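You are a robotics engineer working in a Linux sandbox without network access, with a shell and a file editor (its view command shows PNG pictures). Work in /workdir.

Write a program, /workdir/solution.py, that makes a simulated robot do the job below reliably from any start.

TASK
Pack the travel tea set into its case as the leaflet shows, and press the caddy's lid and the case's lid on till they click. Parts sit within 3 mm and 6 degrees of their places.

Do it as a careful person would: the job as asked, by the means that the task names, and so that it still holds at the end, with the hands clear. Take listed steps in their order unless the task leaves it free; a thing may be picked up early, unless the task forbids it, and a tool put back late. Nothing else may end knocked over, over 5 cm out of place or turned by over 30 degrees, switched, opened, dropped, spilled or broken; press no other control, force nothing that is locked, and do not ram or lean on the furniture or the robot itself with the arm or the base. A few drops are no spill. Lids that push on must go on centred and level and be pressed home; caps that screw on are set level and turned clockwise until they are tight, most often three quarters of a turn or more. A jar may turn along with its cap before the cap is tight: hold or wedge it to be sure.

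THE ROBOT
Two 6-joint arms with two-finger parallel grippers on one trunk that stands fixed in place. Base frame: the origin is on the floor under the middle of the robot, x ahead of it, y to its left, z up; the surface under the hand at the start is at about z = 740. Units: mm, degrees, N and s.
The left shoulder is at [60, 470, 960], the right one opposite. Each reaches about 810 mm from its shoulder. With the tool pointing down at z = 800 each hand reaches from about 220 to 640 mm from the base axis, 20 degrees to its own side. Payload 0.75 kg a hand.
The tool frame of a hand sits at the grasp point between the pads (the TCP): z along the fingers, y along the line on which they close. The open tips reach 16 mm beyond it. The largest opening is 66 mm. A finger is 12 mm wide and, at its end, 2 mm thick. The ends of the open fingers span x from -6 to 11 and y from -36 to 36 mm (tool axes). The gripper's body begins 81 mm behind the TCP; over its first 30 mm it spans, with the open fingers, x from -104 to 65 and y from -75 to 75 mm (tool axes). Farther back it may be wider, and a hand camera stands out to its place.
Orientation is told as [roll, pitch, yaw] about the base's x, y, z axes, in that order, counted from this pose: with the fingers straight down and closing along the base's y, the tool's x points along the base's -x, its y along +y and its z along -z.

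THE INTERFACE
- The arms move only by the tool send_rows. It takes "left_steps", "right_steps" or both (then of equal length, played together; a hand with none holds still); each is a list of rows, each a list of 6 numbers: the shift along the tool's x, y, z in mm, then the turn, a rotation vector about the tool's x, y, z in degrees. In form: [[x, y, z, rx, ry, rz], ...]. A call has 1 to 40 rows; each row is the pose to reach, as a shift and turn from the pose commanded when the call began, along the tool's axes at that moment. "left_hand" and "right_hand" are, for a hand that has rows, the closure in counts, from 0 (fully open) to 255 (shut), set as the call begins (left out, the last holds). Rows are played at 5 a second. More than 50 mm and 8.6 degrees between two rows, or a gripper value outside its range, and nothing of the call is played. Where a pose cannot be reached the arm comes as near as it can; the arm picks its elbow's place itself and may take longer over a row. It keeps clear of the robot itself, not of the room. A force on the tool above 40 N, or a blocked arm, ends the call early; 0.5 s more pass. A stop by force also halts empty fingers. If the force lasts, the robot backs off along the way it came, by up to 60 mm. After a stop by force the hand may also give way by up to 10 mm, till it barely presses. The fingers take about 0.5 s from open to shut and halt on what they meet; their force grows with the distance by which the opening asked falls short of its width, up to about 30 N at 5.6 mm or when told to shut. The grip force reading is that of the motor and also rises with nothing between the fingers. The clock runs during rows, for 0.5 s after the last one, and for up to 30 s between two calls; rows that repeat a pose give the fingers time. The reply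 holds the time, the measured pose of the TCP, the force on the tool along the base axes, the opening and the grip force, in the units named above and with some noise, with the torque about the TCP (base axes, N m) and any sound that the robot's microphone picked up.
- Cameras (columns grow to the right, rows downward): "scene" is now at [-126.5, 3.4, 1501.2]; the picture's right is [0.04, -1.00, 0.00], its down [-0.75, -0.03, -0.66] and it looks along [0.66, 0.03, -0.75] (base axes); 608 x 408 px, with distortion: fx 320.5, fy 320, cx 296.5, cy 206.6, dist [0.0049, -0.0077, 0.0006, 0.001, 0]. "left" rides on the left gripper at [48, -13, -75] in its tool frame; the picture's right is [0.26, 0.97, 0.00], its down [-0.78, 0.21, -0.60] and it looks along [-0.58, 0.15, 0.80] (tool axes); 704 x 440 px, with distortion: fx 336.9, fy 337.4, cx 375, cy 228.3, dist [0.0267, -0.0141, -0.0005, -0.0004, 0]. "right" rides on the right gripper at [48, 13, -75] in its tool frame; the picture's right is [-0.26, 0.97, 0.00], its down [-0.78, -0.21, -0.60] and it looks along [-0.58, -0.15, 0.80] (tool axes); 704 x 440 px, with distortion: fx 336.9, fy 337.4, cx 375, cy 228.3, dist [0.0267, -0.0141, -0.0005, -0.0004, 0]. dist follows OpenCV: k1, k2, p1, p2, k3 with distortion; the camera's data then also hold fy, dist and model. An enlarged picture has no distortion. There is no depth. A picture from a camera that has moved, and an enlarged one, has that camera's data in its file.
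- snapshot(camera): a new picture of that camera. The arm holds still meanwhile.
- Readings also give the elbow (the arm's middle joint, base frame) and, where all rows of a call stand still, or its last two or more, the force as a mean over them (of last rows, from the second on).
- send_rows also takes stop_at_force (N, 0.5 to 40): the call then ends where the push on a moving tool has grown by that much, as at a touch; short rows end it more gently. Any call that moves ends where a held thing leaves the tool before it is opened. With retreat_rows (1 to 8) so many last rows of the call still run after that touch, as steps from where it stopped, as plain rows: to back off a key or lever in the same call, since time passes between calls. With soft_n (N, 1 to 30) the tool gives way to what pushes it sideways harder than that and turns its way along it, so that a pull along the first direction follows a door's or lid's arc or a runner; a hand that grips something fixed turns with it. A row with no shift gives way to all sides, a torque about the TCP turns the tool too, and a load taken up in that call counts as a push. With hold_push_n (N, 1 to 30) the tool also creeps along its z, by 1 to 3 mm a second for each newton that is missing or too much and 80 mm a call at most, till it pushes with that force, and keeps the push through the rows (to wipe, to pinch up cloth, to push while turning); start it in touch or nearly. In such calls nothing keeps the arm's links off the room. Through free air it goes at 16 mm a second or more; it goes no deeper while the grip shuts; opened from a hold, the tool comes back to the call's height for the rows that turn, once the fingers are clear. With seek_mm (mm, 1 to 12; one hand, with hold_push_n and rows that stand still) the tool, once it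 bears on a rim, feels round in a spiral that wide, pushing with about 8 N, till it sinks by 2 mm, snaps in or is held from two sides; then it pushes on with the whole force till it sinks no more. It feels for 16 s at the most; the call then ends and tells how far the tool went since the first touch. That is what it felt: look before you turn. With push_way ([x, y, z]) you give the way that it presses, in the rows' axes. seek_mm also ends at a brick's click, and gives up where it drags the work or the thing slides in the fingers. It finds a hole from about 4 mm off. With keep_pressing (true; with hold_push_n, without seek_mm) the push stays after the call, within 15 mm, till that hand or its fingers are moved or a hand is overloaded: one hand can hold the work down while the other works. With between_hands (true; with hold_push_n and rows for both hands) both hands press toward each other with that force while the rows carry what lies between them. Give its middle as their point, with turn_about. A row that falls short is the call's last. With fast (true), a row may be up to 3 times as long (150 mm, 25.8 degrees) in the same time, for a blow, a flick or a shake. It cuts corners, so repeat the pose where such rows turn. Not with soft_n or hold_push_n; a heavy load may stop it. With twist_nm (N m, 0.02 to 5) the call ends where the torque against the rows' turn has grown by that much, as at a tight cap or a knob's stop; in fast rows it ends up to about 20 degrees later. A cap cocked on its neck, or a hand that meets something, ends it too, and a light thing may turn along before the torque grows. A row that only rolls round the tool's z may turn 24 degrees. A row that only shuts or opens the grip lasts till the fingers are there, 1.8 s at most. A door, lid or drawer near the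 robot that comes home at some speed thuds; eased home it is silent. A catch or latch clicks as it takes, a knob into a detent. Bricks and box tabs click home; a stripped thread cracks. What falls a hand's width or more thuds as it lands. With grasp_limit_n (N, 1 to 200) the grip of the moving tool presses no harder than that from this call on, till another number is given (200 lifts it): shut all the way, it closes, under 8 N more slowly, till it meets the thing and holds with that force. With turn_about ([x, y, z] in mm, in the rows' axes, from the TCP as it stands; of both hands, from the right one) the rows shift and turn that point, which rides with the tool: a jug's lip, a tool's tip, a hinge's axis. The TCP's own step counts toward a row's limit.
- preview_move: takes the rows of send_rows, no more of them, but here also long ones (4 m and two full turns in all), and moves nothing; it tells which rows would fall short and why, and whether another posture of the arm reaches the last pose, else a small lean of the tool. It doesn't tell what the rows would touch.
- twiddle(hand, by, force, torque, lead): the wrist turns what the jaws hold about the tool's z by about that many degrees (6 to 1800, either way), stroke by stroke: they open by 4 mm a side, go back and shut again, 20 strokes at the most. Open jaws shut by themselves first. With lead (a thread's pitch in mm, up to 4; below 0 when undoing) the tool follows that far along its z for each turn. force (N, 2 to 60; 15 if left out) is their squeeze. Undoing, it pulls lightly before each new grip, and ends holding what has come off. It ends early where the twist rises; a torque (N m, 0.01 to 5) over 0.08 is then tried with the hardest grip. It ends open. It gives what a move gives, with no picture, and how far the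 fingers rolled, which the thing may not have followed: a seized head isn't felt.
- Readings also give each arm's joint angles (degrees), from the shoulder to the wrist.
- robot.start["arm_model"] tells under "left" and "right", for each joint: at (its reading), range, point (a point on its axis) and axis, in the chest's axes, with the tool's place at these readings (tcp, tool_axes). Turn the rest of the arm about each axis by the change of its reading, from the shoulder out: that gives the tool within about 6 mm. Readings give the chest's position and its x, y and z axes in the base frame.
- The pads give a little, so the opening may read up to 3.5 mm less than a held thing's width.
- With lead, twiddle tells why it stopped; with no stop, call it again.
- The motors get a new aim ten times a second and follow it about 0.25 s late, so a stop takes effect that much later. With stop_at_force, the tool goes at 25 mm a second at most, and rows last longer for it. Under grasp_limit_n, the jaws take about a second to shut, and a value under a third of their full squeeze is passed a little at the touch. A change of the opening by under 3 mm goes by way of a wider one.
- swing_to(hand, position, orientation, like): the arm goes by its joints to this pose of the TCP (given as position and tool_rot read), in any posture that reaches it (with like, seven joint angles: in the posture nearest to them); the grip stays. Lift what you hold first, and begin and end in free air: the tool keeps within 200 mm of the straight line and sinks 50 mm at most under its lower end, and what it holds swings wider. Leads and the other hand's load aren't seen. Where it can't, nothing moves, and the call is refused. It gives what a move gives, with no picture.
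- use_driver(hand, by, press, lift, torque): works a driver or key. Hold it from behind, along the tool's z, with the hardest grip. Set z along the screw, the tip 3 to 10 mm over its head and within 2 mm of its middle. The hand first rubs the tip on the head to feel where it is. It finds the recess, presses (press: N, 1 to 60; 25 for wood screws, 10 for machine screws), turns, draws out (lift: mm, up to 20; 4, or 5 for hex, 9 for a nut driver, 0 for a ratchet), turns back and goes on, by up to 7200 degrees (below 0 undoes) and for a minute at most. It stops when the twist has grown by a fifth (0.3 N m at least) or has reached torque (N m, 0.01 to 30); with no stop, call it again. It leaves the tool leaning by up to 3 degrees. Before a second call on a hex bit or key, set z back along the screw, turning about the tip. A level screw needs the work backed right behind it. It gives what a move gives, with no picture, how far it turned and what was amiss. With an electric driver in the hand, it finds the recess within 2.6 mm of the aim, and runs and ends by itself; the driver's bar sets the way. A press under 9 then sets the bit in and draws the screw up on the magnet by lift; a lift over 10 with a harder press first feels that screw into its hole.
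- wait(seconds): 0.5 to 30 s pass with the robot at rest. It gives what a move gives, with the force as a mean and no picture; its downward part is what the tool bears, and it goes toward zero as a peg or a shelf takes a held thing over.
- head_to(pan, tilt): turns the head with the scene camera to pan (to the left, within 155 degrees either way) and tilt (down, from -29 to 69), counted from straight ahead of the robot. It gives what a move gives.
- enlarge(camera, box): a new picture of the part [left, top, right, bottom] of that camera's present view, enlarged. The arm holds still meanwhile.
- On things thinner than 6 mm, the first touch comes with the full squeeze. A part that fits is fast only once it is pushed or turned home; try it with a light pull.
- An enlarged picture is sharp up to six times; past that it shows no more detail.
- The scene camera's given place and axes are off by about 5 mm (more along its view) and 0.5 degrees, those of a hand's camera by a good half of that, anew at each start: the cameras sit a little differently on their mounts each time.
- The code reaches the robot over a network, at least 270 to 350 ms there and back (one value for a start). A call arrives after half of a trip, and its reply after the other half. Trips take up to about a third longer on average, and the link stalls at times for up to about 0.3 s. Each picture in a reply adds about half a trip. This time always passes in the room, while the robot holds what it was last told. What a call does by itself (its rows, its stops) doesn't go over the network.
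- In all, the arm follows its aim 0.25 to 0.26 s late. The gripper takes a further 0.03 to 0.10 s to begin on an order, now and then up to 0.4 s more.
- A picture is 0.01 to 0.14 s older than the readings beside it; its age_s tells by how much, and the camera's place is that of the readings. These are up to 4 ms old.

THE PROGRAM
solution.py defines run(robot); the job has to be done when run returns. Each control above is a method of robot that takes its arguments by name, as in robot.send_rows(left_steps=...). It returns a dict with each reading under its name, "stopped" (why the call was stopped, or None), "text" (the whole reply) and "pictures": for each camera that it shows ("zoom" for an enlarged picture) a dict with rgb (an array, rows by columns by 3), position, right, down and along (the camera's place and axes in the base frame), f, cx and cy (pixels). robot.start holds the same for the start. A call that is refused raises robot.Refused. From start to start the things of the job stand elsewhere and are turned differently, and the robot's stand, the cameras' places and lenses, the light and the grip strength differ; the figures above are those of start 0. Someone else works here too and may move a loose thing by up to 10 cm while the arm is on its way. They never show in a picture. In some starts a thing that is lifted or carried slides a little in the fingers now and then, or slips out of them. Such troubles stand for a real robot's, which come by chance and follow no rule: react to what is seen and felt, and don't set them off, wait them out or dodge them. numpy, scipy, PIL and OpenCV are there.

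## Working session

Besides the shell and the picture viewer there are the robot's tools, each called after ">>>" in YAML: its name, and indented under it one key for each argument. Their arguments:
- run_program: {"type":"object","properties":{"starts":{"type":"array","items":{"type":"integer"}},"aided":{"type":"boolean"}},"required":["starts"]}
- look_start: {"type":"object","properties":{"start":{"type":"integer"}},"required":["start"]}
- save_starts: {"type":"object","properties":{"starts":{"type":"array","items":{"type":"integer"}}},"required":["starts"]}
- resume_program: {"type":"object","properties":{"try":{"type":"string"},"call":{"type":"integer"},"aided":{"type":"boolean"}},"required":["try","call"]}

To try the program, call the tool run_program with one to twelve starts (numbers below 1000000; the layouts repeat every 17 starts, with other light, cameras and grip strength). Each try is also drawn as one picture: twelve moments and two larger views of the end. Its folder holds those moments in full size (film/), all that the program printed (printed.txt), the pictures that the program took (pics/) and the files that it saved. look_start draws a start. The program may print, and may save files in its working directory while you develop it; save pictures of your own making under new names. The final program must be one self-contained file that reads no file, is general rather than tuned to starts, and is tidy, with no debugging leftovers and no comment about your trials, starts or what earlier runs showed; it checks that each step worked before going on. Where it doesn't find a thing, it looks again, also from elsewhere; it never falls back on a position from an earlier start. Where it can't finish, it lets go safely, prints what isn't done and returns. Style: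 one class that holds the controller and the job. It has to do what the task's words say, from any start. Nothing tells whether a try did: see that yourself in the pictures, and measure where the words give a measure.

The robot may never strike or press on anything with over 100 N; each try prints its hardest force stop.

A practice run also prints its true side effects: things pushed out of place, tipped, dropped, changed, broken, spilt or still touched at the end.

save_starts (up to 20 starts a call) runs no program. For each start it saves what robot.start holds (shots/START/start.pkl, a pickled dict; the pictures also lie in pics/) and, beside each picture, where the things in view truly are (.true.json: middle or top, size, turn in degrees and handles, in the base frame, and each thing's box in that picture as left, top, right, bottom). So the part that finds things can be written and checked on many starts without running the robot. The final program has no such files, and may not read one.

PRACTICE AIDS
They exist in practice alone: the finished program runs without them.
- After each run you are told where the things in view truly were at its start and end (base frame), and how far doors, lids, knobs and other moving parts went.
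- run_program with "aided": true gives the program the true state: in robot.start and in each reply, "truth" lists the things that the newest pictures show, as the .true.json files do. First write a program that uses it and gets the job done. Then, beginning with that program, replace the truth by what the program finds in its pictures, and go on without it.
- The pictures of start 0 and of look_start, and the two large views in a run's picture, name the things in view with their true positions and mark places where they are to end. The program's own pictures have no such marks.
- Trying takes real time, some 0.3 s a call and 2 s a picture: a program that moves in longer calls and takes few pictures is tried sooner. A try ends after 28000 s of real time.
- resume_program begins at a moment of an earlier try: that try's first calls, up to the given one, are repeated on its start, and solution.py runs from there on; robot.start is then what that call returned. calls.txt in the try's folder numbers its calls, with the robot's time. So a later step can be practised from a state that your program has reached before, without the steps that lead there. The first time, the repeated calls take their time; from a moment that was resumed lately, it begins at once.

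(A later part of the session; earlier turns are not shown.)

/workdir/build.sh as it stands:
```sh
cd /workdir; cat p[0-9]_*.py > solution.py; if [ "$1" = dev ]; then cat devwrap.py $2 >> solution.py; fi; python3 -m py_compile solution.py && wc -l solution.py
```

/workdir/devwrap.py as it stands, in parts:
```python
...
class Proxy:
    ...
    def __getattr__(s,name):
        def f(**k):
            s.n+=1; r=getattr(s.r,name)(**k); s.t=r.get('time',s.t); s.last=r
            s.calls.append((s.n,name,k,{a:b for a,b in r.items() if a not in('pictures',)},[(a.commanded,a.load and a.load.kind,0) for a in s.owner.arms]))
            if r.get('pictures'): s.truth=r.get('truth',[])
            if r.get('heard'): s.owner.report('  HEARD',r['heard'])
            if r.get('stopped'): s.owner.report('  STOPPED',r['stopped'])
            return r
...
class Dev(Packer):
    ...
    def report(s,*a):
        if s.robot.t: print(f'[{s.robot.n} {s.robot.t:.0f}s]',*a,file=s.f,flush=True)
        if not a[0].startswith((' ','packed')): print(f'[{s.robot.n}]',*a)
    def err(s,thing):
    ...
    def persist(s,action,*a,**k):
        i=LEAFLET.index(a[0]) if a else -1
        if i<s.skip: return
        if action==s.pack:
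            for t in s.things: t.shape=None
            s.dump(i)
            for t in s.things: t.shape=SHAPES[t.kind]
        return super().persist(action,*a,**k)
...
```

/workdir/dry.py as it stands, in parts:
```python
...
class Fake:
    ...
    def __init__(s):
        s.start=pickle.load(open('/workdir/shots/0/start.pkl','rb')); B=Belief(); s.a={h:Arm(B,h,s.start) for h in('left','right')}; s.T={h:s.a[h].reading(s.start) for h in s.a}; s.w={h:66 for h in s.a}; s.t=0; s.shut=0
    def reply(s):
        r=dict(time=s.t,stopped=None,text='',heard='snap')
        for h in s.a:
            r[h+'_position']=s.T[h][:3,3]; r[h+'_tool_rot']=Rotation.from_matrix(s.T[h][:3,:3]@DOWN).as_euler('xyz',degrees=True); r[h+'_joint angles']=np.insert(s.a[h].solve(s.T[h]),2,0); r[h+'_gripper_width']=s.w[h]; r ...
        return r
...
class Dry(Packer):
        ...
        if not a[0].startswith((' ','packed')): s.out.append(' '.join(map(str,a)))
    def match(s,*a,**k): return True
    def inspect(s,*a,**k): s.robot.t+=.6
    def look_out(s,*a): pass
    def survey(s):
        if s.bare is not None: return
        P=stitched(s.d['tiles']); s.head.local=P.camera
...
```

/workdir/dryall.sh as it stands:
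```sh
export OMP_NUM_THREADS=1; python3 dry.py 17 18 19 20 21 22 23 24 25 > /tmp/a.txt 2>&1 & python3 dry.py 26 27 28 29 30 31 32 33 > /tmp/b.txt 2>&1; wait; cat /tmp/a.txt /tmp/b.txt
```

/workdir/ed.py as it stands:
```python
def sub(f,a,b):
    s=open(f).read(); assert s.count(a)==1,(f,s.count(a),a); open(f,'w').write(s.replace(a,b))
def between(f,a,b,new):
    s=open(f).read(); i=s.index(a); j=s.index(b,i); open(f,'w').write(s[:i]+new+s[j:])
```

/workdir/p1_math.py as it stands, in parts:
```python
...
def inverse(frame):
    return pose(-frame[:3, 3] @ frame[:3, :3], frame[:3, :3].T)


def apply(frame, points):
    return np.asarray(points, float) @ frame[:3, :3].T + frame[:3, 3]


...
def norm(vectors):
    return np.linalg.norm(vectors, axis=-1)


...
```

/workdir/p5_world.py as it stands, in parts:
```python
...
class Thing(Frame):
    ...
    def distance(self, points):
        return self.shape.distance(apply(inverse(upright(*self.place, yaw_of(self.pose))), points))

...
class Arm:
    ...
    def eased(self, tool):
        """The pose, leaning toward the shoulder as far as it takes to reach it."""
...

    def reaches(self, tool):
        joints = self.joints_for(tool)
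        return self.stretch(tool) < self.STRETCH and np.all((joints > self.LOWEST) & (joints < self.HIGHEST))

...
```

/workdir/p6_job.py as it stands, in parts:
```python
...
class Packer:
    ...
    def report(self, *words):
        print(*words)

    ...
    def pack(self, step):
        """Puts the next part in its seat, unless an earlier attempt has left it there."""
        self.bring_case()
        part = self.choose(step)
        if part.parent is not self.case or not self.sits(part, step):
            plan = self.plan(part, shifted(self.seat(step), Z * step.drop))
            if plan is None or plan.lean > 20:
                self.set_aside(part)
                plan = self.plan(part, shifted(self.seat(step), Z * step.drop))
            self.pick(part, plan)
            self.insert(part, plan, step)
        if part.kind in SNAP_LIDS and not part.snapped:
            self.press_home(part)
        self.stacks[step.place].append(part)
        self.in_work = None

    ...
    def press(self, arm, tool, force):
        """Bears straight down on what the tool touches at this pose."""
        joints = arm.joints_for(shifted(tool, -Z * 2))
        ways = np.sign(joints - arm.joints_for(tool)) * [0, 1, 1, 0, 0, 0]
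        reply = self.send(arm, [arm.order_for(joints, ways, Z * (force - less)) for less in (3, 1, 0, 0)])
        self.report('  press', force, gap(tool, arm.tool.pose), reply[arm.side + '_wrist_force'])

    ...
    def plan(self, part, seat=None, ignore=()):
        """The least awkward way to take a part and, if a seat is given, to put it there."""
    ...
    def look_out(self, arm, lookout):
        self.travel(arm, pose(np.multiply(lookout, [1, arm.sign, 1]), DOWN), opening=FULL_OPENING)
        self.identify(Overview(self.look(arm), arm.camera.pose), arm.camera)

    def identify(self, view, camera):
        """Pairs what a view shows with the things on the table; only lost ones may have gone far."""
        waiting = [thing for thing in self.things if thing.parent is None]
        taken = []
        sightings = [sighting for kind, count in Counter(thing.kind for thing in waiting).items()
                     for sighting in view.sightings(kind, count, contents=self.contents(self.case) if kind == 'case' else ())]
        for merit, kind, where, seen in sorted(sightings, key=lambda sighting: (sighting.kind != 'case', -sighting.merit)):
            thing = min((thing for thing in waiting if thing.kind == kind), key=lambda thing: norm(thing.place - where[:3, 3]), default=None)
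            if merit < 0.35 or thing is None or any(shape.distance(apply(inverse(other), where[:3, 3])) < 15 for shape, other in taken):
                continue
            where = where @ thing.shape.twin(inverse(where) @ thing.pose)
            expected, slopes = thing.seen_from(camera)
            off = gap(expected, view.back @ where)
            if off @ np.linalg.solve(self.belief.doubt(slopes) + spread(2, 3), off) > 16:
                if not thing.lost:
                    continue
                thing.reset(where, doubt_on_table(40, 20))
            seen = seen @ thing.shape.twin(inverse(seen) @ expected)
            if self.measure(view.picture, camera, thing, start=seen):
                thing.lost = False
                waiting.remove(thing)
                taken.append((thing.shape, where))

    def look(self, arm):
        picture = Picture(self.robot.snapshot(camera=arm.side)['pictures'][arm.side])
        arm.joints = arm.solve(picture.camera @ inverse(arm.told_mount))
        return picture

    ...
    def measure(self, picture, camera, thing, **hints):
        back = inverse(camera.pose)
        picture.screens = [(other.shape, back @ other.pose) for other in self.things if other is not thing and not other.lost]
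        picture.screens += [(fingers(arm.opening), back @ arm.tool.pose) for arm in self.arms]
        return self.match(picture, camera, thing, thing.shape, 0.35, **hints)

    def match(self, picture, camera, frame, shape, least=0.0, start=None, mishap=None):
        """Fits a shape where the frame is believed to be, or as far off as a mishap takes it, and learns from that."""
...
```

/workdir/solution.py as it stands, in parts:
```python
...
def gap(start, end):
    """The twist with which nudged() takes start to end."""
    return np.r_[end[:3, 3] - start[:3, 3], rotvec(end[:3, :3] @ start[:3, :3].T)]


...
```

```bash
cd /workdir && python3 - <<'E'
from ed import *
F='p6_job.py'
sub(F,"        taken = []\n","        taken = [] if self.case.lost else [(self.case.shape, self.case.pose)]\n")
sub(F,"""            if merit < 0.35 or thing is None or any(shape.distance(apply(inverse(other), where[:3, 3])) < 15 for shape, other in taken):
""","""            overlaps = kind != 'case' and any(shape.distance(apply(inverse(other), where[:3, 3])) < 10 for shape, other in taken)
            if merit < 0.35 or thing is None or overlaps:
""")
D='devwrap.py'
sub(D,"        if i<s.skip: return\n","        if i<s.skip and action!=s.clear_hands: return\n")
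sub(D,"            if r.get('stopped'):","            for a in r:\n                if 'reach' in a: s.owner.report('  SHORT',r[a])\n            if r.get('stopped'):")
sub(D,"        if not a[0].startswith((' ','packed')): print(f'[{s.robot.n}]',*a)","        if not a[0].startswith((' ','packed')): print(f'[{s.robot.n}]',str(' '.join(map(str,a)))[:70])")
sub('dry.py',"    def match(s,*a,**k): return True\n","    def match(s,*a,**k): return True\n    def look(s,a): return None\n    def measure(s,*a,**k): return True\n")
sub('dry.py',"heard='snap')","heard=s.heard)")
sub('dry.py',"s.t=0; s.shut=0","s.t=0; s.shut=0; s.heard=None")
sub('dry.py',"    def look_out(s,*a): pass\n","    def look_out(s,*a): pass\n    def press(s,*a): s.robot.heard='snap'; super().press(*a); s.robot.heard=None\n")
E
bash dryall.sh | cut -c1-330
```

```text
17 680s cpu 12 tealid:r0>475,-410 cup:l0>500,185 per:l0>390,185 cas:r5 pit:r5 tea:r10 str:r10 tealid:r15 cup:l0 cup:l15 cup:l25>540,215 cup:l0 cup:l15 cup:l0 cup:l15 cad:l5 cadlid:l5 sco:r5 per:l20(106) caslid:r0
18 643s cpu 10 pit:r0>460,-335 sco:l0>615,585 tealid:l0>560,415 cas:l0 pit:r0 tea:r0 str:r0 tealid:l5 cup:l0 cup:l0 cup:l0 cup:l0 cup:l0 cup:l0 cad:l0 cadlid:l0 sco:l15 per:l0(150) caslid:r5
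19 697s cpu 14 sco:r0>510,-430 tealid:l0>475,210 cas:l10 pit:r5 tea:r10 str:r10 tealid:l0 caslid:r0>470,-295 cup:r40>490,-130 cup:r0 cup:l15 cup:l0 cup:l15 cup:l0 cup:l15 cad:l5 cadlid:l5 sco:r0 per:l20(108) caslid:r0
20 632s cpu 11 tealid:r0>380,-200 cadlid:l0>585,485 cas:r5 pit:r5 tea:r10 str:r10 tealid:r15 cup:l0 cup:l15 cup:l0 cup:l15 cup:l0 cup:l15 cad:l5 cadlid:l5 sco:l0 per:l20(106) caslid:r10~4(488)
21 700s cpu 13 tealid:l0>460,585 sco:l0>600,585 pit:r0>355,-180 cas:l5 pit:r5 tea:r10 str:r10 tealid:l0 cup:l0 cup:l45(46)>425,200 cup:l15 cup:l0 cup:l15 cup:l0 cup:l15 cad:l5 cadlid:l5 sco:l0(37) per:l0(149) caslid:r5
22 719s cpu 12 cad:l0>445,250 sco:l0>475,500 tealid:r0>415,-235 cup:l0>450,335 cup:l0>480,420 cas:r0 pit:r5 tea:r10 str:r10 tealid:r15 cup:l0 cup:l15 cup:l0 cup:l15 cup:l0 cup:l15 cad:l5 cadlid:l5 sco:l0 per:l0(149) caslid:r0
23 659s cpu 12 sco:l0>490,515 tealid:r0>475,-170 cad:l0>400,205 cas:l10 pit:r5 tea:r10 str:r10 tealid:r15 cup:l0 cup:l15 cup:l0 cup:l15 cup:l0 cup:l15 cad:l5 cadlid:l5 sco:l0 per:l20(109) caslid:r5
24 729s cpu 13 cad:r0>370,-195 cup:l0>465,235 sco:l0>470,545 tealid:r0>495,-475 cup:l0>380,205 cas:r15~1 pit:r5 tea:r10 str:r10 tealid:r15 cup:l0 cup:l15 cup:l0 cup:l15 cup:l0 cup:l15 cad:r0 cadlid:l5 sco:l0 per:l0(149) caslid:r0
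25 613s cpu 9 tealid:r0>535,-330 cup:l0>575,310 cas:l0 pit:r0 tea:r0 str:r0 tealid:r0 cup:l0 cup:l0 cup:l0 cup:l0 cup:l0 cup:l0 cad:l0 cadlid:l0 sco:l15 per:l0(150) caslid:r5
26 724s cpu 14 cadlid:l0>355,185 pit:r0>460,-265 tealid:r0>555,-250 cup:l0>505,160 cas:r0 pit:r5 tea:r10 str:r10 tealid:r15 cup:l0 cup:l15 cup:r45>515,-170 cup:r0 cup:l15 cup:l0 cup:l15 cad:l5 cadlid:l5 sco:l0 per:l0(149) caslid:r0
27 969s cpu 20 cup:l0>555,260 cad:r0>495,-180 tealid:r0>575,-485 cup:l0>530,425 cas:l10~2 pit:r0 tea:r0 str:r0 tealid:r0 cup:l0 cup:l0 cup:l0 cup:l0 cup:l0 cup:l0 cad:r0>495,-180 cad:r25 cadlid:l0 sco:l10~11(162) setback: the scoop hangs askew in the fingers>634,202 sco:l10~11(162) setback: the scoop hangs askew in the fingers>6
28 692s cpu 13 cup:l0>450,320 pit:r0>465,-180 cad:l0>510,250 sco:l0>475,515 cas:l5 pit:r5 tea:r10 str:r10 tealid:r15 cup:l0 cup:l15 cup:l0 cup:l15 cup:l0 cup:l15 cad:l5 cadlid:l5 sco:l0 per:l0(149) caslid:r5~3
29 668s cpu 11 cadlid:l0>585,325 sco:l0>550,510 tealid:r0>435,-180 cup:l0>465,570 cas:l5 pit:r0 tea:r0 str:r0 tealid:r0 cup:l0 cup:l0 cup:l0 cup:l0 cup:l0 cup:l0 cad:l0 cadlid:l0 sco:l15 per:l0(150) caslid:r10
30 666s cpu 11 tea:l0>480,375 tealid:l0>455,595 sco:r0>385,-190 cas:l5 pit:r0 tea:l0 str:r0 tealid:l5 cup:l0 cup:l0 cup:l0 cup:l0 cup:l0 cup:l0 cad:l0 cadlid:l0 sco:r0 per:l0(150) caslid:r5
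31 656s cpu 12 tealid:l0>460,255 pit:l0>565,255 cup:l0>470,410 cas:l10~3 pit:l0 tea:r10 str:r10 tealid:l0 cup:l0 cup:l15 cup:l0 cup:l15 cup:l0 cup:l15 cad:l5 cadlid:l5 sco:l0 per:l0(149) caslid:r0
32 664s cpu 13 per:l0>380,205 tealid:r0>380,-220 cup:l0>520,420 cas:r5~1 pit:r15 tea:r15 str:r20 tealid:r20 cup:l0 cup:l10 cup:l0 cup:l10 cup:l0 cup:l10 cad:l0 cadlid:l0 sco:l0 per:l20(107) caslid:r5
33 666s cpu 13 tealid:r0>450,-200 sco:r5>345,-335 cup:r0>520,-255 cas:r15 pit:r5 tea:r10 str:r10 tealid:r15 cup:l0 cup:l15 cup:r0 cup:l15 cup:l0 cup:l15 cad:l5 cadlid:l5 sco:r5 per:l20(106) caslid:r0
```

```bash
cd /workdir && python3 - <<'E'
from ed import *
F='p6_job.py'
sub(F,"            if plan is None or plan.lean > 20:","            if plan is None or plan.lean > 20 or plan.arm.skew(part.pose @ plan.hold) > 6:")
sub('p5_world.py',"    def reaches(self, tool):",'''    def skew(self, tool):
        return norm(gap(tool, self.eased(tool))[3:])

    def reaches(self, tool):''')
E
OMP_NUM_THREADS=1 python3 dry.py 27 20 | cut -c1-400; bash build.sh dev
```

```text
27 727s cpu 13 cup:l0>555,260 cad:r0>495,-180 tealid:r0>575,-485 cup:l0>530,425 cas:l10~2 pit:r0 tea:r0 str:r0 tealid:r0 cup:l0 cup:l0 cup:l0 cup:l0 cup:l0 cup:l0 cad:r0>495,-180 cad:r25 cadlid:l0 sco:l5~6(48)>555,245 sco:l15 per:l0(150) caslid:r0
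20 632s cpu 10 tealid:r0>380,-200 cadlid:l0>585,485 cas:r5 pit:r5 tea:r10 str:r10 tealid:r15 cup:l0 cup:l15 cup:l0 cup:l15 cup:l0 cup:l15 cad:l5 cadlid:l5 sco:l0 per:l20(106) caslid:r10~4(488)
1621 solution.py
```

>>> run_program:
  starts: [19,21,22,23,24,26,27,28,29,30,31,32]
  aided: true

```text
start 19: the program ran to its end; ended at 1038 s after 617 calls; force stops 0; side effects: none; picture: runs/023_start19/film.png
truly, at the start (base frame, mm): fitted travel case middle [517.0, 24.0, 759.0], turned -85.0 degrees; glass pitcher middle [390.0, -161.0, 767.0], turned -84.0 degrees; travel teapot middle [404.0, -280.0, 763.0], turned -93.0 degrees; china strainer middle [398.0, -447.0, 755.0], turned 151.0 degrees; travel teapot lid middle [333.0, 2.0, 754.0], turned -83.0 degrees; travel cup middle [384.0, 502.0, 755.0], turned -138.0 degrees; travel cup middle [389.0, 391.0, 755.0], turned -86.0 degrees; travel cup middle [308.0, 402.0, 755.0], turned 15.0 degrees; travel cup middle [647.0, -55.0, 755.0], turned -1.0 degrees; travel cup middle [544.0, 272.0, 755.0], turned 62.0 degrees; travel cup middle [633.0, 291.0, 755.0], turned -125.0 degrees; pocket caddy middle [323.0, 199.0, 769.0], turned -166.0 degrees; clay persimmon middle [485.0, 475.0, 755.0], turned -173.0 degrees; bamboo leaf scoop middle [320.0, -96.0, 748.0], turned -89.0 degrees; pocket caddy lid middle [403.0, 266.0, 748.0], turned 23.0 degrees; travel case lid middle [589.0, -232.0, 786.0], turned 31.0 degrees
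truly, at the end (base frame, mm): fitted travel case middle [370.0, 4.0, 759.0], turned -90.0 degrees; china strainer middle [389.0, 63.0, 793.0], turned -126.0 degrees; bamboo leaf scoop middle [329.0, 60.0, 779.0], turned -90.0 degrees; travel case lid middle [370.0, 4.0, 817.0], turned 90.0 degrees; red tea bar middle [405.0, 745.0, 752.0], turned -3.0 degrees
[145] setback: the strainer slipped out of the fingers

start 21: the program ran to its end; ended at 1173 s after 746 calls; force stops 1, the hardest at 50 N; side effects: none; picture: runs/023_start21/film.png
truly, at the start (base frame, mm): fitted travel case middle [511.0, 56.0, 759.0], turned -93.0 degrees; glass pitcher middle [365.0, -103.0, 767.0], turned 14.0 degrees; travel teapot middle [492.0, -362.0, 763.0], turned 55.0 degrees; china strainer middle [341.0, -394.0, 755.0], turned -95.0 degrees; travel teapot lid middle [315.0, 4.0, 754.0], turned 75.0 degrees; travel cup middle [645.0, 35.0, 755.0], turned -42.0 degrees; travel cup middle [576.0, 419.0, 755.0], turned 155.0 degrees; travel cup middle [417.0, 280.0, 755.0], turned 116.0 degrees; travel cup middle [327.0, 334.0, 755.0], turned 161.0 degrees; travel cup middle [528.0, 322.0, 755.0], turned -28.0 degrees; travel cup middle [419.0, 429.0, 755.0], turned 13.0 degrees; pocket caddy middle [502.0, 237.0, 769.0], turned -165.0 degrees; clay persimmon middle [330.0, 413.0, 755.0], turned 98.0 degrees; bamboo leaf scoop middle [324.0, 116.0, 748.0], turned 123.0 degrees; pocket caddy lid middle [525.0, 519.0, 748.0], turned 65.0 degrees; travel case lid middle [574.0, -189.0, 786.0], turned 176.0 degrees
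truly, at the end (base frame, mm): fitted travel case middle [368.0, 17.0, 759.0], turned -89.0 degrees; travel case lid middle [368.0, 17.0, 816.0], turned -89.0 degrees
[35] setback: stopped in row 12 (right hand): the force on the tool passed 
[147] setback: the pitcher is not where it was
[591] setback: the caddy lid does not go in

start 22: the program ran to its end; ended at 939 s after 581 calls; force stops 0; side effects: none; picture: runs/023_start22/film.png
truly, at the start (base frame, mm): fitted travel case middle [500.0, -46.0, 759.0], turned -77.0 degrees; glass pitcher middle [319.0, -221.0, 767.0], turned -51.0 degrees; travel teapot middle [318.0, -390.0, 763.0], turned -109.0 degrees; china strainer middle [401.0, -506.0, 755.0], turned 66.0 degrees; travel teapot lid middle [340.0, -89.0, 754.0], turned -47.0 degrees; travel cup middle [516.0, 128.0, 755.0], turned -105.0 degrees; travel cup middle [530.0, 209.0, 755.0], turned -3.0 degrees; travel cup middle [541.0, 344.0, 755.0], turned -10.0 degrees; travel cup middle [421.0, 168.0, 755.0], turned -55.0 degrees; travel cup middle [354.0, 30.0, 755.0], turned 72.0 degrees; travel cup middle [568.0, 439.0, 755.0], turned -9.0 degrees; pocket caddy middle [275.0, 16.0, 769.0], turned -60.0 degrees; clay persimmon middle [337.0, 401.0, 755.0], turned -152.0 degrees; bamboo leaf scoop middle [301.0, 153.0, 748.0], turned 37.0 degrees; pocket caddy lid middle [360.0, 272.0, 748.0], turned -91.0 degrees; travel case lid middle [569.0, -309.0, 786.0], turned -155.0 degrees
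truly, at the end (base frame, mm): fitted travel case middle [362.0, 10.0, 759.0], turned -89.0 degrees; glass pitcher middle [380.0, 72.0, 775.0], turned -69.0 degrees; travel teapot middle [380.0, 71.0, 790.0], turned -50.0 degrees; china strainer middle [380.0, 71.0, 793.0], turned 161.0 degrees; travel case lid middle [361.0, 10.0, 817.0], turned -89.0 degrees; red tea bar middle [355.0, 695.0, 752.0], turned -3.0 degrees; blue tea bar middle [432.0, 695.0, 752.0], turned 3.0 degrees; green tea bar middle [510.0, 695.0, 752.0], turned 0.0 degrees

start 23: the program ran to its end; ended at 1005 s after 586 calls; force stops 0; side effects: none; picture: runs/023_start23/film.png
truly, at the start (base frame, mm): fitted travel case middle [525.0, 30.0, 759.0], turned -90.0 degrees; glass pitcher middle [377.0, -173.0, 767.0], turned -104.0 degrees; travel teapot middle [349.0, -301.0, 763.0], turned 18.0 degrees; china strainer middle [409.0, -466.0, 755.0], turned 14.0 degrees; travel teapot lid middle [380.0, -8.0, 754.0], turned 59.0 degrees; travel cup middle [492.0, 195.0, 755.0], turned 103.0 degrees; travel cup middle [586.0, 302.0, 755.0], turned -178.0 degrees; travel cup middle [559.0, 427.0, 755.0], turned -1.0 degrees; travel cup middle [315.0, 222.0, 755.0], turned -12.0 degrees; travel cup middle [388.0, 475.0, 755.0], turned -120.0 degrees; travel cup middle [493.0, 279.0, 755.0], turned 74.0 degrees; pocket caddy middle [408.0, 120.0, 769.0], turned 133.0 degrees; clay persimmon middle [408.0, 319.0, 755.0], turned -82.0 degrees; bamboo leaf scoop middle [335.0, 126.0, 748.0], turned -70.0 degrees; pocket caddy lid middle [336.0, 345.0, 748.0], turned 54.0 degrees; travel case lid middle [597.0, -243.0, 786.0], turned 44.0 degrees
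truly, at the end (base frame, mm): fitted travel case middle [363.0, 9.0, 759.0], turned -90.0 degrees; travel case lid middle [363.0, 9.0, 817.0], turned 90.0 degrees; red tea bar middle [405.0, 745.0, 752.0], turned -3.0 degrees
[221] setback: the cup is not where it was

start 24: the program ran to its end; ended at 1138 s after 667 calls; force stops 0; side effects: none; picture: runs/023_start24/film.png
truly, at the start (base frame, mm): fitted travel case middle [554.0, 16.0, 759.0], turned -100.0 degrees; glass pitcher middle [465.0, -224.0, 767.0], turned 165.0 degrees; travel teapot middle [369.0, -338.0, 763.0], turned -172.0 degrees; china strainer middle [391.0, -447.0, 755.0], turned -132.0 degrees; travel teapot lid middle [396.0, -109.0, 754.0], turned 154.0 degrees; travel cup middle [321.0, 99.0, 755.0], turned 18.0 degrees; travel cup middle [550.0, 209.0, 755.0], turned 178.0 degrees; travel cup middle [556.0, 303.0, 755.0], turned -170.0 degrees; travel cup middle [544.0, 464.0, 755.0], turned 25.0 degrees; travel cup middle [405.0, 167.0, 755.0], turned 177.0 degrees; travel cup middle [441.0, 322.0, 755.0], turned 169.0 degrees; pocket caddy middle [300.0, -110.0, 769.0], turned 2.0 degrees; clay persimmon middle [372.0, 445.0, 755.0], turned 113.0 degrees; bamboo leaf scoop middle [344.0, 9.0, 748.0], turned -46.0 degrees; pocket caddy lid middle [628.0, 421.0, 748.0], turned -17.0 degrees; travel case lid middle [616.0, -318.0, 786.0], turned -102.0 degrees
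truly, at the end (base frame, mm): fitted travel case middle [370.0, 18.0, 759.0], turned -91.0 degrees; travel case lid middle [370.0, 18.0, 817.0], turned -91.0 degrees; red tea bar middle [405.0, 695.0, 752.0], turned -3.0 degrees; blue tea bar middle [482.0, 695.0, 752.0], turned 3.0 degrees
[140] setback: the fingers did not get down round the case
[295] setback: the cup is not where it was
[303] setback: the cup is not where it was
[354] setback: the cup slipped out of the fingers

start 26: the program ran to its end; ended at 986 s after 589 calls; force stops 0; side effects: none; picture: runs/023_start26/film.png
truly, at the start (base frame, mm): fitted travel case middle [500.0, -68.0, 759.0], turned -92.0 degrees; glass pitcher middle [365.0, -192.0, 767.0], turned -11.0 degrees; travel teapot middle [358.0, -308.0, 763.0], turned -110.0 degrees; china strainer middle [393.0, -465.0, 755.0], turned 145.0 degrees; travel teapot lid middle [367.0, -48.0, 754.0], turned 158.0 degrees; travel cup middle [439.0, 137.0, 755.0], turned 166.0 degrees; travel cup middle [587.0, 182.0, 755.0], turned 123.0 degrees; travel cup middle [588.0, 345.0, 755.0], turned 68.0 degrees; travel cup middle [672.0, -87.0, 755.0], turned -2.0 degrees; travel cup middle [558.0, 472.0, 755.0], turned 143.0 degrees; travel cup middle [468.0, 357.0, 755.0], turned -178.0 degrees; pocket caddy middle [392.0, 253.0, 769.0], turned 56.0 degrees; clay persimmon middle [314.0, 259.0, 755.0], turned -137.0 degrees; bamboo leaf scoop middle [489.0, 231.0, 748.0], turned 9.0 degrees; pocket caddy lid middle [354.0, 130.0, 748.0], turned -2.0 degrees; travel case lid middle [605.0, -370.0, 786.0], turned 20.0 degrees
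truly, at the end (base frame, mm): fitted travel case middle [360.0, 15.0, 759.0], turned -90.0 degrees; glass pitcher middle [380.0, 76.0, 775.0], turned 35.0 degrees; travel teapot middle [380.0, 77.0, 790.0], turned -101.0 degrees; china strainer middle [380.0, 77.0, 793.0], turned 172.0 degrees; travel case lid middle [359.0, 14.0, 817.0], turned 90.0 degrees; red tea bar middle [405.0, 695.0, 752.0], turned -3.0 degrees; blue tea bar middle [482.0, 695.0, 752.0], turned 3.0 degrees

start 27: the program ran to its end; ended at 961 s after 585 calls; force stops 0; side effects: none; picture: runs/023_start27/film.png
truly, at the start (base frame, mm): fitted travel case middle [556.0, 7.0, 759.0], turned 94.0 degrees; glass pitcher middle [403.0, -211.0, 767.0], turned 139.0 degrees; travel teapot middle [368.0, -336.0, 763.0], turned -76.0 degrees; china strainer middle [471.0, -478.0, 755.0], turned -151.0 degrees; travel teapot lid middle [381.0, -30.0, 754.0], turned 68.0 degrees; travel cup middle [523.0, 176.0, 755.0], turned -103.0 degrees; travel cup middle [317.0, 123.0, 755.0], turned -92.0 degrees; travel cup middle [394.0, 72.0, 755.0], turned 7.0 degrees; travel cup middle [411.0, 183.0, 755.0], turned 43.0 degrees; travel cup middle [467.0, 297.0, 755.0], turned -162.0 degrees; travel cup middle [447.0, 388.0, 755.0], turned 180.0 degrees; pocket caddy middle [341.0, -115.0, 769.0], turned 119.0 degrees; clay persimmon middle [338.0, 404.0, 755.0], turned 52.0 degrees; bamboo leaf scoop middle [634.0, 202.0, 748.0], turned -96.0 degrees; pocket caddy lid middle [587.0, 353.0, 748.0], turned -152.0 degrees; travel case lid middle [621.0, -335.0, 786.0], turned 7.0 degrees
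truly, at the end (base frame, mm): fitted travel case middle [367.0, 10.0, 759.0], turned 90.0 degrees; travel case lid middle [368.0, 10.0, 817.0], turned 90.0 degrees; red tea bar middle [405.0, 695.0, 752.0], turned -3.0 degrees; blue tea bar middle [482.0, 695.0, 752.0], turned 3.0 degrees
[337] setback: the cup is not where it was

start 28: the program ran to its end; ended at 953 s after 568 calls; force stops 0; side effects: none; picture: runs/023_start28/film.png
truly, at the start (base frame, mm): fitted travel case middle [492.0, 25.0, 759.0], turned -94.0 degrees; glass pitcher middle [295.0, -78.0, 767.0], turned -85.0 degrees; travel teapot middle [336.0, -315.0, 763.0], turned 28.0 degrees; china strainer middle [474.0, -285.0, 755.0], turned 133.0 degrees; travel teapot lid middle [359.0, -194.0, 754.0], turned -63.0 degrees; travel cup middle [562.0, 190.0, 755.0], turned 23.0 degrees; travel cup middle [500.0, 406.0, 755.0], turned 165.0 degrees; travel cup middle [432.0, 231.0, 755.0], turned 115.0 degrees; travel cup middle [281.0, 159.0, 755.0], turned 14.0 degrees; travel cup middle [316.0, 482.0, 755.0], turned 114.0 degrees; travel cup middle [545.0, 322.0, 755.0], turned -7.0 degrees; pocket caddy middle [339.0, 42.0, 769.0], turned 115.0 degrees; clay persimmon middle [336.0, 279.0, 755.0], turned 48.0 degrees; bamboo leaf scoop middle [352.0, 134.0, 748.0], turned -93.0 degrees; pocket caddy lid middle [377.0, 365.0, 748.0], turned 122.0 degrees; travel case lid middle [619.0, -228.0, 786.0], turned -87.0 degrees
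truly, at the end (base frame, mm): fitted travel case middle [368.0, 10.0, 759.0], turned -90.0 degrees; travel teapot middle [388.0, 71.0, 790.0], turned 79.0 degrees; china strainer middle [388.0, 72.0, 793.0], turned -166.0 degrees; travel teapot lid middle [389.0, 72.0, 816.0], turned -44.0 degrees; travel case lid middle [368.0, 10.0, 817.0], turned -90.0 degrees; red tea bar middle [355.0, 745.0, 752.0], turned -3.0 degrees; blue tea bar middle [432.0, 745.0, 752.0], turned 3.0 degrees

start 29: the program ran to its end; ended at 1071 s after 681 calls; force stops 0; side effects: none; picture: runs/023_start29/film.png
truly, at the start (base frame, mm): fitted travel case middle [559.0, 38.0, 759.0], turned 90.0 degrees; glass pitcher middle [345.0, -233.0, 767.0], turned -56.0 degrees; travel teapot middle [405.0, -336.0, 763.0], turned 179.0 degrees; china strainer middle [446.0, -442.0, 755.0], turned -99.0 degrees; travel teapot lid middle [399.0, -99.0, 754.0], turned 43.0 degrees; travel cup middle [398.0, 231.0, 755.0], turned -62.0 degrees; travel cup middle [620.0, 428.0, 755.0], turned 86.0 degrees; travel cup middle [501.0, 292.0, 755.0], turned 111.0 degrees; travel cup middle [412.0, 143.0, 755.0], turned -168.0 degrees; travel cup middle [478.0, 426.0, 755.0], turned -63.0 degrees; travel cup middle [532.0, 203.0, 755.0], turned 92.0 degrees; pocket caddy middle [314.0, 290.0, 769.0], turned -67.0 degrees; clay persimmon middle [359.0, 400.0, 755.0], turned 158.0 degrees; bamboo leaf scoop middle [386.0, 65.0, 748.0], turned -8.0 degrees; pocket caddy lid middle [330.0, 131.0, 748.0], turned -22.0 degrees; travel case lid middle [631.0, -224.0, 786.0], turned -161.0 degrees
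truly, at the end (base frame, mm): fitted travel case middle [362.0, 13.0, 759.0], turned 91.0 degrees; travel case lid middle [362.0, 13.0, 816.0], turned -89.0 degrees; red tea bar middle [405.0, 695.0, 752.0], turned -3.0 degrees; blue tea bar middle [482.0, 695.0, 752.0], turned 3.0 degrees
[120] setback: the pitcher is not where it was
[571] setback: the persimmon does not go in
[627] setback: the fingers did not get down round the case lid

start 30: the program ran to its end; ended at 904 s after 557 calls; force stops 0; side effects: none; picture: runs/023_start30/film.png
truly, at the start (base frame, mm): fitted travel case middle [558.0, 63.0, 759.0], turned 100.0 degrees; glass pitcher middle [431.0, -369.0, 767.0], turned 78.0 degrees; travel teapot middle [331.0, -9.0, 763.0], turned -89.0 degrees; china strainer middle [334.0, -376.0, 755.0], turned 175.0 degrees; travel teapot lid middle [352.0, 110.0, 754.0], turned 49.0 degrees; travel cup middle [550.0, 244.0, 755.0], turned -103.0 degrees; travel cup middle [402.0, 429.0, 755.0], turned -2.0 degrees; travel cup middle [546.0, 575.0, 755.0], turned -61.0 degrees; travel cup middle [573.0, 354.0, 755.0], turned -122.0 degrees; travel cup middle [414.0, 299.0, 755.0], turned 166.0 degrees; travel cup middle [510.0, 476.0, 755.0], turned -76.0 degrees; pocket caddy middle [606.0, 441.0, 769.0], turned 161.0 degrees; clay persimmon middle [404.0, 193.0, 755.0], turned 176.0 degrees; bamboo leaf scoop middle [383.0, -110.0, 748.0], turned -81.0 degrees; pocket caddy lid middle [338.0, 256.0, 748.0], turned 1.0 degrees; travel case lid middle [619.0, -267.0, 786.0], turned -118.0 degrees
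truly, at the end (base frame, mm): fitted travel case middle [365.0, 11.0, 759.0], turned 90.0 degrees; glass pitcher middle [345.0, -51.0, 775.0], turned 123.0 degrees; china strainer middle [344.0, -50.0, 793.0], turned -154.0 degrees; travel case lid middle [365.0, 11.0, 817.0], turned -90.0 degrees

start 31: the program ran to its end; ended at 1074 s after 646 calls; force stops 0; side effects: none; picture: runs/023_start31/film.png
truly, at the start (base frame, mm): fitted travel case middle [567.0, 12.0, 759.0], turned -167.0 degrees; glass pitcher middle [299.0, -49.0, 767.0], turned -104.0 degrees; travel teapot middle [336.0, -200.0, 763.0], turned -137.0 degrees; china strainer middle [376.0, -343.0, 755.0], turned -124.0 degrees; travel teapot lid middle [291.0, 66.0, 754.0], turned -107.0 degrees; travel cup middle [286.0, 317.0, 755.0], turned 13.0 degrees; travel cup middle [409.0, 172.0, 755.0], turned -73.0 degrees; travel cup middle [544.0, 348.0, 755.0], turned 57.0 degrees; travel cup middle [412.0, 346.0, 755.0], turned 125.0 degrees; travel cup middle [546.0, 450.0, 755.0], turned 110.0 degrees; travel cup middle [452.0, 526.0, 755.0], turned -86.0 degrees; pocket caddy middle [555.0, 163.0, 769.0], turned -25.0 degrees; clay persimmon middle [366.0, 493.0, 755.0], turned -69.0 degrees; bamboo leaf scoop middle [304.0, 229.0, 748.0], turned -32.0 degrees; pocket caddy lid middle [282.0, 439.0, 748.0], turned 70.0 degrees; travel case lid middle [558.0, -183.0, 786.0], turned -173.0 degrees
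truly, at the end (base frame, mm): fitted travel case middle [372.0, 9.0, 759.0], turned -89.0 degrees; travel case lid middle [372.0, 9.0, 816.0], turned -89.0 degrees
[32] setback: the teapot lid slipped out of the fingers
[108] setback: the fingers did not get down round the case
[265] setback: the cup is not where it was
[273] setback: the cup is not where it was
[301] setback: the cup is not where it was
[309] setback: the cup is not where it was

start 32: the program ran to its end; ended at 894 s after 561 calls; force stops 0; side effects: none; picture: runs/023_start32/film.png
truly, at the start (base frame, mm): fitted travel case middle [552.0, -26.0, 759.0], turned -92.0 degrees; glass pitcher middle [327.0, -133.0, 767.0], turned 100.0 degrees; travel teapot middle [550.0, -461.0, 763.0], turned 166.0 degrees; china strainer middle [364.0, -322.0, 755.0], turned 4.0 degrees; travel teapot lid middle [373.0, -22.0, 754.0], turned 121.0 degrees; travel cup middle [392.0, 89.0, 755.0], turned -116.0 degrees; travel cup middle [608.0, 235.0, 755.0], turned -86.0 degrees; travel cup middle [525.0, 330.0, 755.0], turned -10.0 degrees; travel cup middle [500.0, 159.0, 755.0], turned -159.0 degrees; travel cup middle [330.0, 379.0, 755.0], turned 34.0 degrees; travel cup middle [429.0, 442.0, 755.0], turned 22.0 degrees; pocket caddy middle [442.0, 245.0, 769.0], turned 161.0 degrees; clay persimmon middle [310.0, 83.0, 755.0], turned 84.0 degrees; bamboo leaf scoop middle [308.0, 231.0, 748.0], turned -102.0 degrees; pocket caddy lid middle [533.0, 236.0, 748.0], turned -171.0 degrees; travel case lid middle [564.0, -285.0, 786.0], turned 9.0 degrees
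truly, at the end (base frame, mm): fitted travel case middle [368.0, 40.0, 759.0], turned -89.0 degrees; travel teapot middle [386.0, 100.0, 790.0], turned -146.0 degrees; china strainer middle [387.0, 100.0, 793.0], turned 3.0 degrees; travel case lid middle [369.0, 40.0, 817.0], turned 91.0 degrees; red tea bar middle [405.0, 695.0, 752.0], turned -3.0 degrees; blue tea bar middle [482.0, 695.0, 752.0], turned 3.0 degrees
```

```bash
cd /workdir; for s in 19 21 22 23 24 26 27 28 29 30 31 32; do f=runs/023_start$s/log.txt; echo "== $s snaps $(grep -c 'HEARD snap' $f) $(grep HEARD $f | grep -v snap | cut -c1-60 | tr '\n' ' ') packed $(grep -c packed: $f) press: $(grep -A1 'HEARD snap' $f | grep -o 'press [0-9]*' | tr '\n' ' ')"; grep TRUE $f | sed 's/.*TRUE//; s/-0\b/0/g; s/teapot lid/tlid/; s/caddy lid/clid/;s/ | /|/g'; done
```

```text
== 19 snaps 2  packed 15 press: press 8 
 pitcher 1,0,0|teapot 1,-2,0|strainer 2,-2,0|tlid 1,0,0|cup 2,-3,0|cup 1,-1,0|cup 1,-1,0|cup 0,-1,0|cup 0,-1,0|cup 1,-2,0|caddy 0,0,0|persimmon 1,1,0|scoop 0,1,0|clid 0,0,-1
== 21 snaps 2  packed 15 press: press 8 press 19 
 pitcher 0,0,-1|teapot 1,0,0|strainer 2,-1,0|tlid 2,0,0|cup 0,0,-1|cup 0,0,0|cup 1,1,-1|cup 2,1,0|cup 1,0,0|cup 2,1,0|caddy 0,0,0|persimmon -1,0,0|scoop 0,1,-1|clid 0,0,-1
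== 22 snaps 2  packed 15 press: press 4 
 pitcher -1,-1,-1|teapot 1,-1,0|strainer 0,-1,0|tlid 0,0,0|cup 0,0,0|cup 1,1,-1|cup 0,0,0|cup 1,1,-1|cup 2,0,0|cup 1,0,0|caddy -1,-1,0|persimmon 0,0,0|scoop 0,0,-1|clid -1,-1,-1
== 23 snaps 2  packed 15 press: press 8 press 8 
 pitcher 1,-2,0|teapot 1,-2,0|strainer 1,-2,0|tlid 0,-2,0|cup 0,-1,0|cup -1,-1,0|cup 2,0,0|cup -1,-1,0|cup -1,-1,0|cup 1,0,0|caddy 1,-1,0|persimmon 0,0,0|scoop 0,0,0|clid 1,-1,-1
== 24 snaps 2  packed 15 press: press 8 
 pitcher 1,-1,0|teapot 2,-1,0|strainer 2,1,0|tlid 1,1,0|cup 0,0,0|cup 0,0,0|cup 0,-1,0|cup 0,0,0|cup 1,1,0|cup -1,0,0|caddy 0,0,0|persimmon 1,0,0|scoop 0,1,0|clid 0,0,-1
== 26 snaps 2  packed 15 press: press 8 
 pitcher 0,0,0|teapot -1,0,0|strainer -1,0,0|tlid -1,-2,0|cup 0,0,0|cup -1,-1,0|cup 2,-1,0|cup 1,-1,0|cup -2,-1,0|cup -2,-1,0|caddy 0,-1,0|persimmon 0,-1,0|scoop 1,-1,0|clid 0,-1,-1
== 27 snaps 2  packed 15 press: press 8 
 pitcher 1,0,0|teapot 1,0,0|strainer 1,0,0|tlid 1,0,0|cup -1,1,0|cup -1,2,0|cup -2,0,0|cup -1,0,0|cup -2,0,0|cup -2,2,0|caddy 1,0,0|persimmon 0,1,0|scoop 0,0,0|clid 1,0,-1
== 28 snaps 2  packed 15 press: press 8 
 pitcher 0,0,0|teapot 0,0,0|strainer -1,0,0|tlid -1,0,0|cup -1,-1,0|cup -2,0,0|cup 0,0,0|cup -1,0,0|cup -2,-1,0|cup -2,-1,0|caddy 1,1,0|persimmon 0,0,0|scoop 0,0,0|clid 1,1,-1
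== 29 snaps 2  packed 15 press: press 8 press 14 
 pitcher 1,0,0|teapot 1,-1,0|strainer 1,-1,0|tlid 1,-1,0|cup 1,-1,0|cup 1,0,0|cup 1,0,0|cup 1,0,0|cup 0,0,0|cup 1,0,0|caddy 0,-1,0|persimmon 1,-1,0|scoop 1,-1,0|clid 0,-1,-1
== 30 snaps 2  packed 15 press: press 8 
 pitcher -1,0,0|teapot -1,0,0|strainer 0,0,0|tlid -1,0,0|cup -1,0,0|cup -2,1,0|cup -1,1,0|cup 0,-1,0|cup -1,0,0|cup -1,-1,0|caddy 0,1,0|persimmon 0,-1,0|scoop -1,0,0|clid 0,1,-1
== 31 snaps 2  packed 15 press: press 8 press 14 
 pitcher -1,0,-1|teapot -1,-1,0|strainer 0,-2,0|tlid -1,-1,0|cup -1,-1,-1|cup 0,-1,-1|cup -1,-1,0|cup 0,-2,0|cup -1,-2,0|cup -2,-2,0|caddy 0,0,0|persimmon 0,-1,0|scoop 0,-1,-1|clid 0,0,-1
== 32 snaps 2  packed 15 press: press 8 
 pitcher 1,0,-1|teapot 1,-1,0|strainer 1,0,0|tlid 0,-1,0|cup 1,-1,-1|cup 1,-1,-1|cup 1,-2,0|cup 1,-1,0|cup 1,0,0|cup 1,0,0|caddy 1,0,0|persimmon -1,-1,0|scoop 0,1,-1|clid 1,0,-1
```

```bash
cd /workdir && for s in 19 21 23 24 27; do f=runs/023_start$s/log.txt; echo "== $s"; grep -B3 "setback" $f | cut -c1-150 | grep -v "^--"; done
```

```text
== 19
[142 260s]    width 6.9
[144 262s]     see strainer 0.49/73 [-5.2 2.8 0.3] t1/1
[145 265s]   STOPPED stopped in row 8 (right hand): the held thing left the tool; the commanded pose is now the measured one
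[145 265s] setback: the strainer slipped out of the fingers
== 21
[32 72s]    width 16.2
[34 74s]     see teapot lid 0.56/73 [ 5.6 0.9 -0.3] t0/1
[35 78s]   STOPPED stopped in row 12 (right hand): the force on the tool passed its limit at 50 N (the readings are from after the stop); the commande
[35 78s] setback: stopped in row 12 (right hand): the force on the tool passed its limit at 50 N (the readings are from after the stop); the commanded
[145 255s]   lower 0.5 [ 0.5  3.9 12.6  3.1 -1.7  0.1]
[146 257s]   press 4 [-0.3 -0.4 -0.6 -0.3  0.1  0.1] [-6.2, -9.1, 9.3]
[147 257s]     see case 0.24/96 [-1.5 -6.9 -0. ] t0/0 | pitcher 0.29/61 [-0.8 -0.9 -9.1] t3/16
[147 257s] setback: the pitcher is not where it was
[590 917s]   press 4 [-0.5  0.9 -1.7 -0.1  0.5  0.2] [3.6, -3.0, 10.7]
[591 917s]     see case 0.64/79 [ 0.7 -1.7 0.8] t0/0 | caddy 0.42/49 [ 2.3 -1.7 0.5] t2/1 | caddy lid 0.70/142 [ 1.8 -2.  0.8] t4/4
[591 917s]   sits caddy lid [ 0.8 -1.9  5.8] 4.0
[591 917s] setback: the caddy lid does not go in
== 23
[217 387s]     see cup 0.52/59 [ 2.1 2.1 -0.4] t1/0
[219 391s]     see case 0.79/72 [ 2.9 1.4 -0.7] t0/0 | cup 0.59/59 [ 1.7 1.1 -1.4] t1/1
[221 394s]     see case 0.71/77 [ 2.7 1.6 -0.8] t0/0 | cup 0.15/58 [ 5.1 -3.7 -7.7] t1/28
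[221 394s] setback: the cup is not where it was
== 24
[124 230s]   grasp case [553.   8.] right lean 10 cost 26
[128 240s]     see case 0.83/345 [-0.6 -8.6 -0. ] t0/0
[130 243s]     see case 0.80/314 [-0.9 -8.4 -0.1] t0/0
[140 260s] setback: the fingers did not get down round the case
[291 511s]     see cup 0.59/60 [ 0.6 -5.2 0.2] t0/0
[293 515s]     see case 0.81/85 [-1.1 -5.6 0.7] t0/0 | cup 0.68/60 [-1.8 -5.2 0.7] t1/1
[295 517s]     see case 0.75/91 [-1.4 -5.1 0.7] t0/0 | cup 0.12/62 [ 0.1 -12.5 -3.5] t0/35
[295 517s] setback: the cup is not where it was
[297 522s]     see cup 0.08/59 [ 7.2 -10.1 -4.7] t0/34
[303 531s]     see cup 0.06/72 [ 18.4 -24.  -0.1] t0/0
[303 531s] setback: the cup is not where it was
[348 601s]     see cup 0.68/90 [ 1. -5.4 0.3] t0/0
[353 610s]    width 49.8
[354 612s]   STOPPED stopped in row 5 (left hand): the held thing left the tool; the commanded pose is now the measured one
[354 612s] setback: the cup slipped out of the fingers
== 27
[335 556s] packed: cup
[335 556s]   grasp cup [448. 388.] left lean 0 cost 0
[337 560s]     see cup 0.05/72 [-29. -74.2 -0. ] t0/0
[337 560s] setback: the cup is not where it was
```

```bash
cd /workdir && for s in 19 22 31; do f=runs/023_start$s/log.txt; echo "== $s"; sed -n '/TRUE/,$p' $f | tail -n +5 | cut -c1-130; done; for s in 19 21 22 23 24 26 27 28 29 30 31 32; do grep -h -i "lid" runs/023_start$s/printed.txt | tail -2; done | head; tail -3 runs/023_start19/printed.txt
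```

```text
== 19
[589 986s]    width 17.5
[591 989s]     see case lid 0.59/147 [-4.  3.  0.2] t1/1
[593 995s]     see case 0.70/138 [-5.4 2.4 -0.2] t0/0
[595 1000s]     see case lid 0.58/147 [-5.9 1.6 -0.8] t2/2
[597 1003s]     see case lid 0.58/147 [-6.2 2.8 -0.6] t1/1
[606 1016s]   lower 0 [ 1.5  1.6  5.9  0.3 -0.7  0.1]
[607 1018s]   press 4 [-0.7 -0.9 -5.1 -0.4  0.3 -0. ] [3.8, 4.8, 11.2]
[608 1018s]     see case 0.70/138 [-5.4 2.4 -0.2] t0/0 | case lid 0.62/148 [-6.4 1.8 -0.4] t1/1 | case lid 0.57/147 [-5.2 2.5 -0.5
[609 1018s]   sits case lid [-0.3  0.   0.6] 0.3
[610 1021s]   HEARD snap
[613 1025s]     see case 0.71/76 [-4.8 2.6 -0.5] t0/0 | case lid 0.67/154 [-5.1 2.7 -0.7] t0/0 | case none | case lid 0.68/221 [-5
[613 1025s] packed: case lid
[617 1038s]   end
== 22
[556 892s]    width 17.1
[558 894s]     see case lid 0.57/149 [ 3.5 -1.8 0. ] t0/0
[560 900s]     see case 0.66/138 [ 4.4 -0.1 0.9] t0/0
[562 905s]     see case lid 0.55/149 [ 4.8 -0.5 0.2] t1/1
[564 909s]     see case lid 0.57/149 [ 4.6 -0.3 -0. ] t0/0
[570 918s]   lower 0 [ 1.2  1.8  6.1  0.5 -0.4  0.2]
[571 919s]   press 4 [-1.4 -1.6 -5.  -0.5  0.3  0.1] [-3.0, -4.7, 11.2]
[572 919s]     see case 0.67/138 [ 4.4 -0.1 0.9] t0/0 | case lid 0.58/153 [ 4.1 -0.5 0.3] t1/0 | case lid 0.56/151 [ 4.6 -0.6 0.3]
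[573 919s]   sits case lid [-0.4  0.1  0.4] 0.3
[574 922s]   HEARD snap
[577 926s]     see case 0.62/78 [4.9 0.2 0.3] t0/0 | case lid 0.61/153 [ 4.6 -0.4 -0. ] t0/0 | case none | case lid 0.67/219 [ 4.6
[577 926s] packed: case lid
[581 939s]   end
== 31
[609 1008s]    width 17.7
[611 1009s]     see case lid 0.59/142 [-4.4 -1.9 -0. ] t1/1
[613 1016s]     see case 0.63/138 [-4. -1. -0.3] t0/0
[615 1021s]     see case lid 0.64/142 [-3.8 -1.3 -0.3] t1/0
[617 1024s]     see case lid 0.63/142 [-3.8 -1.4 -0. ] t1/0
[626 1038s]   lower 0 [ 0.2  0.1  2.   0.1 -0.2  0.1]
[627 1038s]     see case 0.63/138 [-4.1 -1.1 -0.3] t0/0 | case lid 0.58/152 [-4. -1.5 -0.2] t1/0 | case lid 0.63/142 [-4.7 -0.8 -0
[628 1038s]   sits case lid [-0.1  1.   3.3] 0.1
[632 1044s]     see case 0.48/138 [-4. -1.4 -0.1] t0/0 | case lid 0.53/154 [-4.3 -0.6 -0.7] t0/0 | case none | case lid 0.65/220 [
[632 1044s]   sits case lid [0.  0.7 1.1] 0.1
[636 1054s]     see case lid 0.63/223 [-4.1 -0.9 0.2] t0/0
[642 1064s]   press 8 [ 0.1 -0.1 -0.3 -0.2  0.1  0. ] [-3.4, 4.8, 13.3]
[643 1066s]   HEARD snap
[643 1066s]   press 14 [ 0.1 -0.4 -1.3 -0.6  0.2  0. ] [3.1, -3.3, 17.6]
[644 1069s] packed: case lid
[646 1074s]   end
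[591] setback: the caddy lid does not go in
[627] setback: the fingers did not get down round the case lid
[32] setback: the teapot lid slipped out of the fingers
[145] setback: the strainer slipped out of the fingers
```

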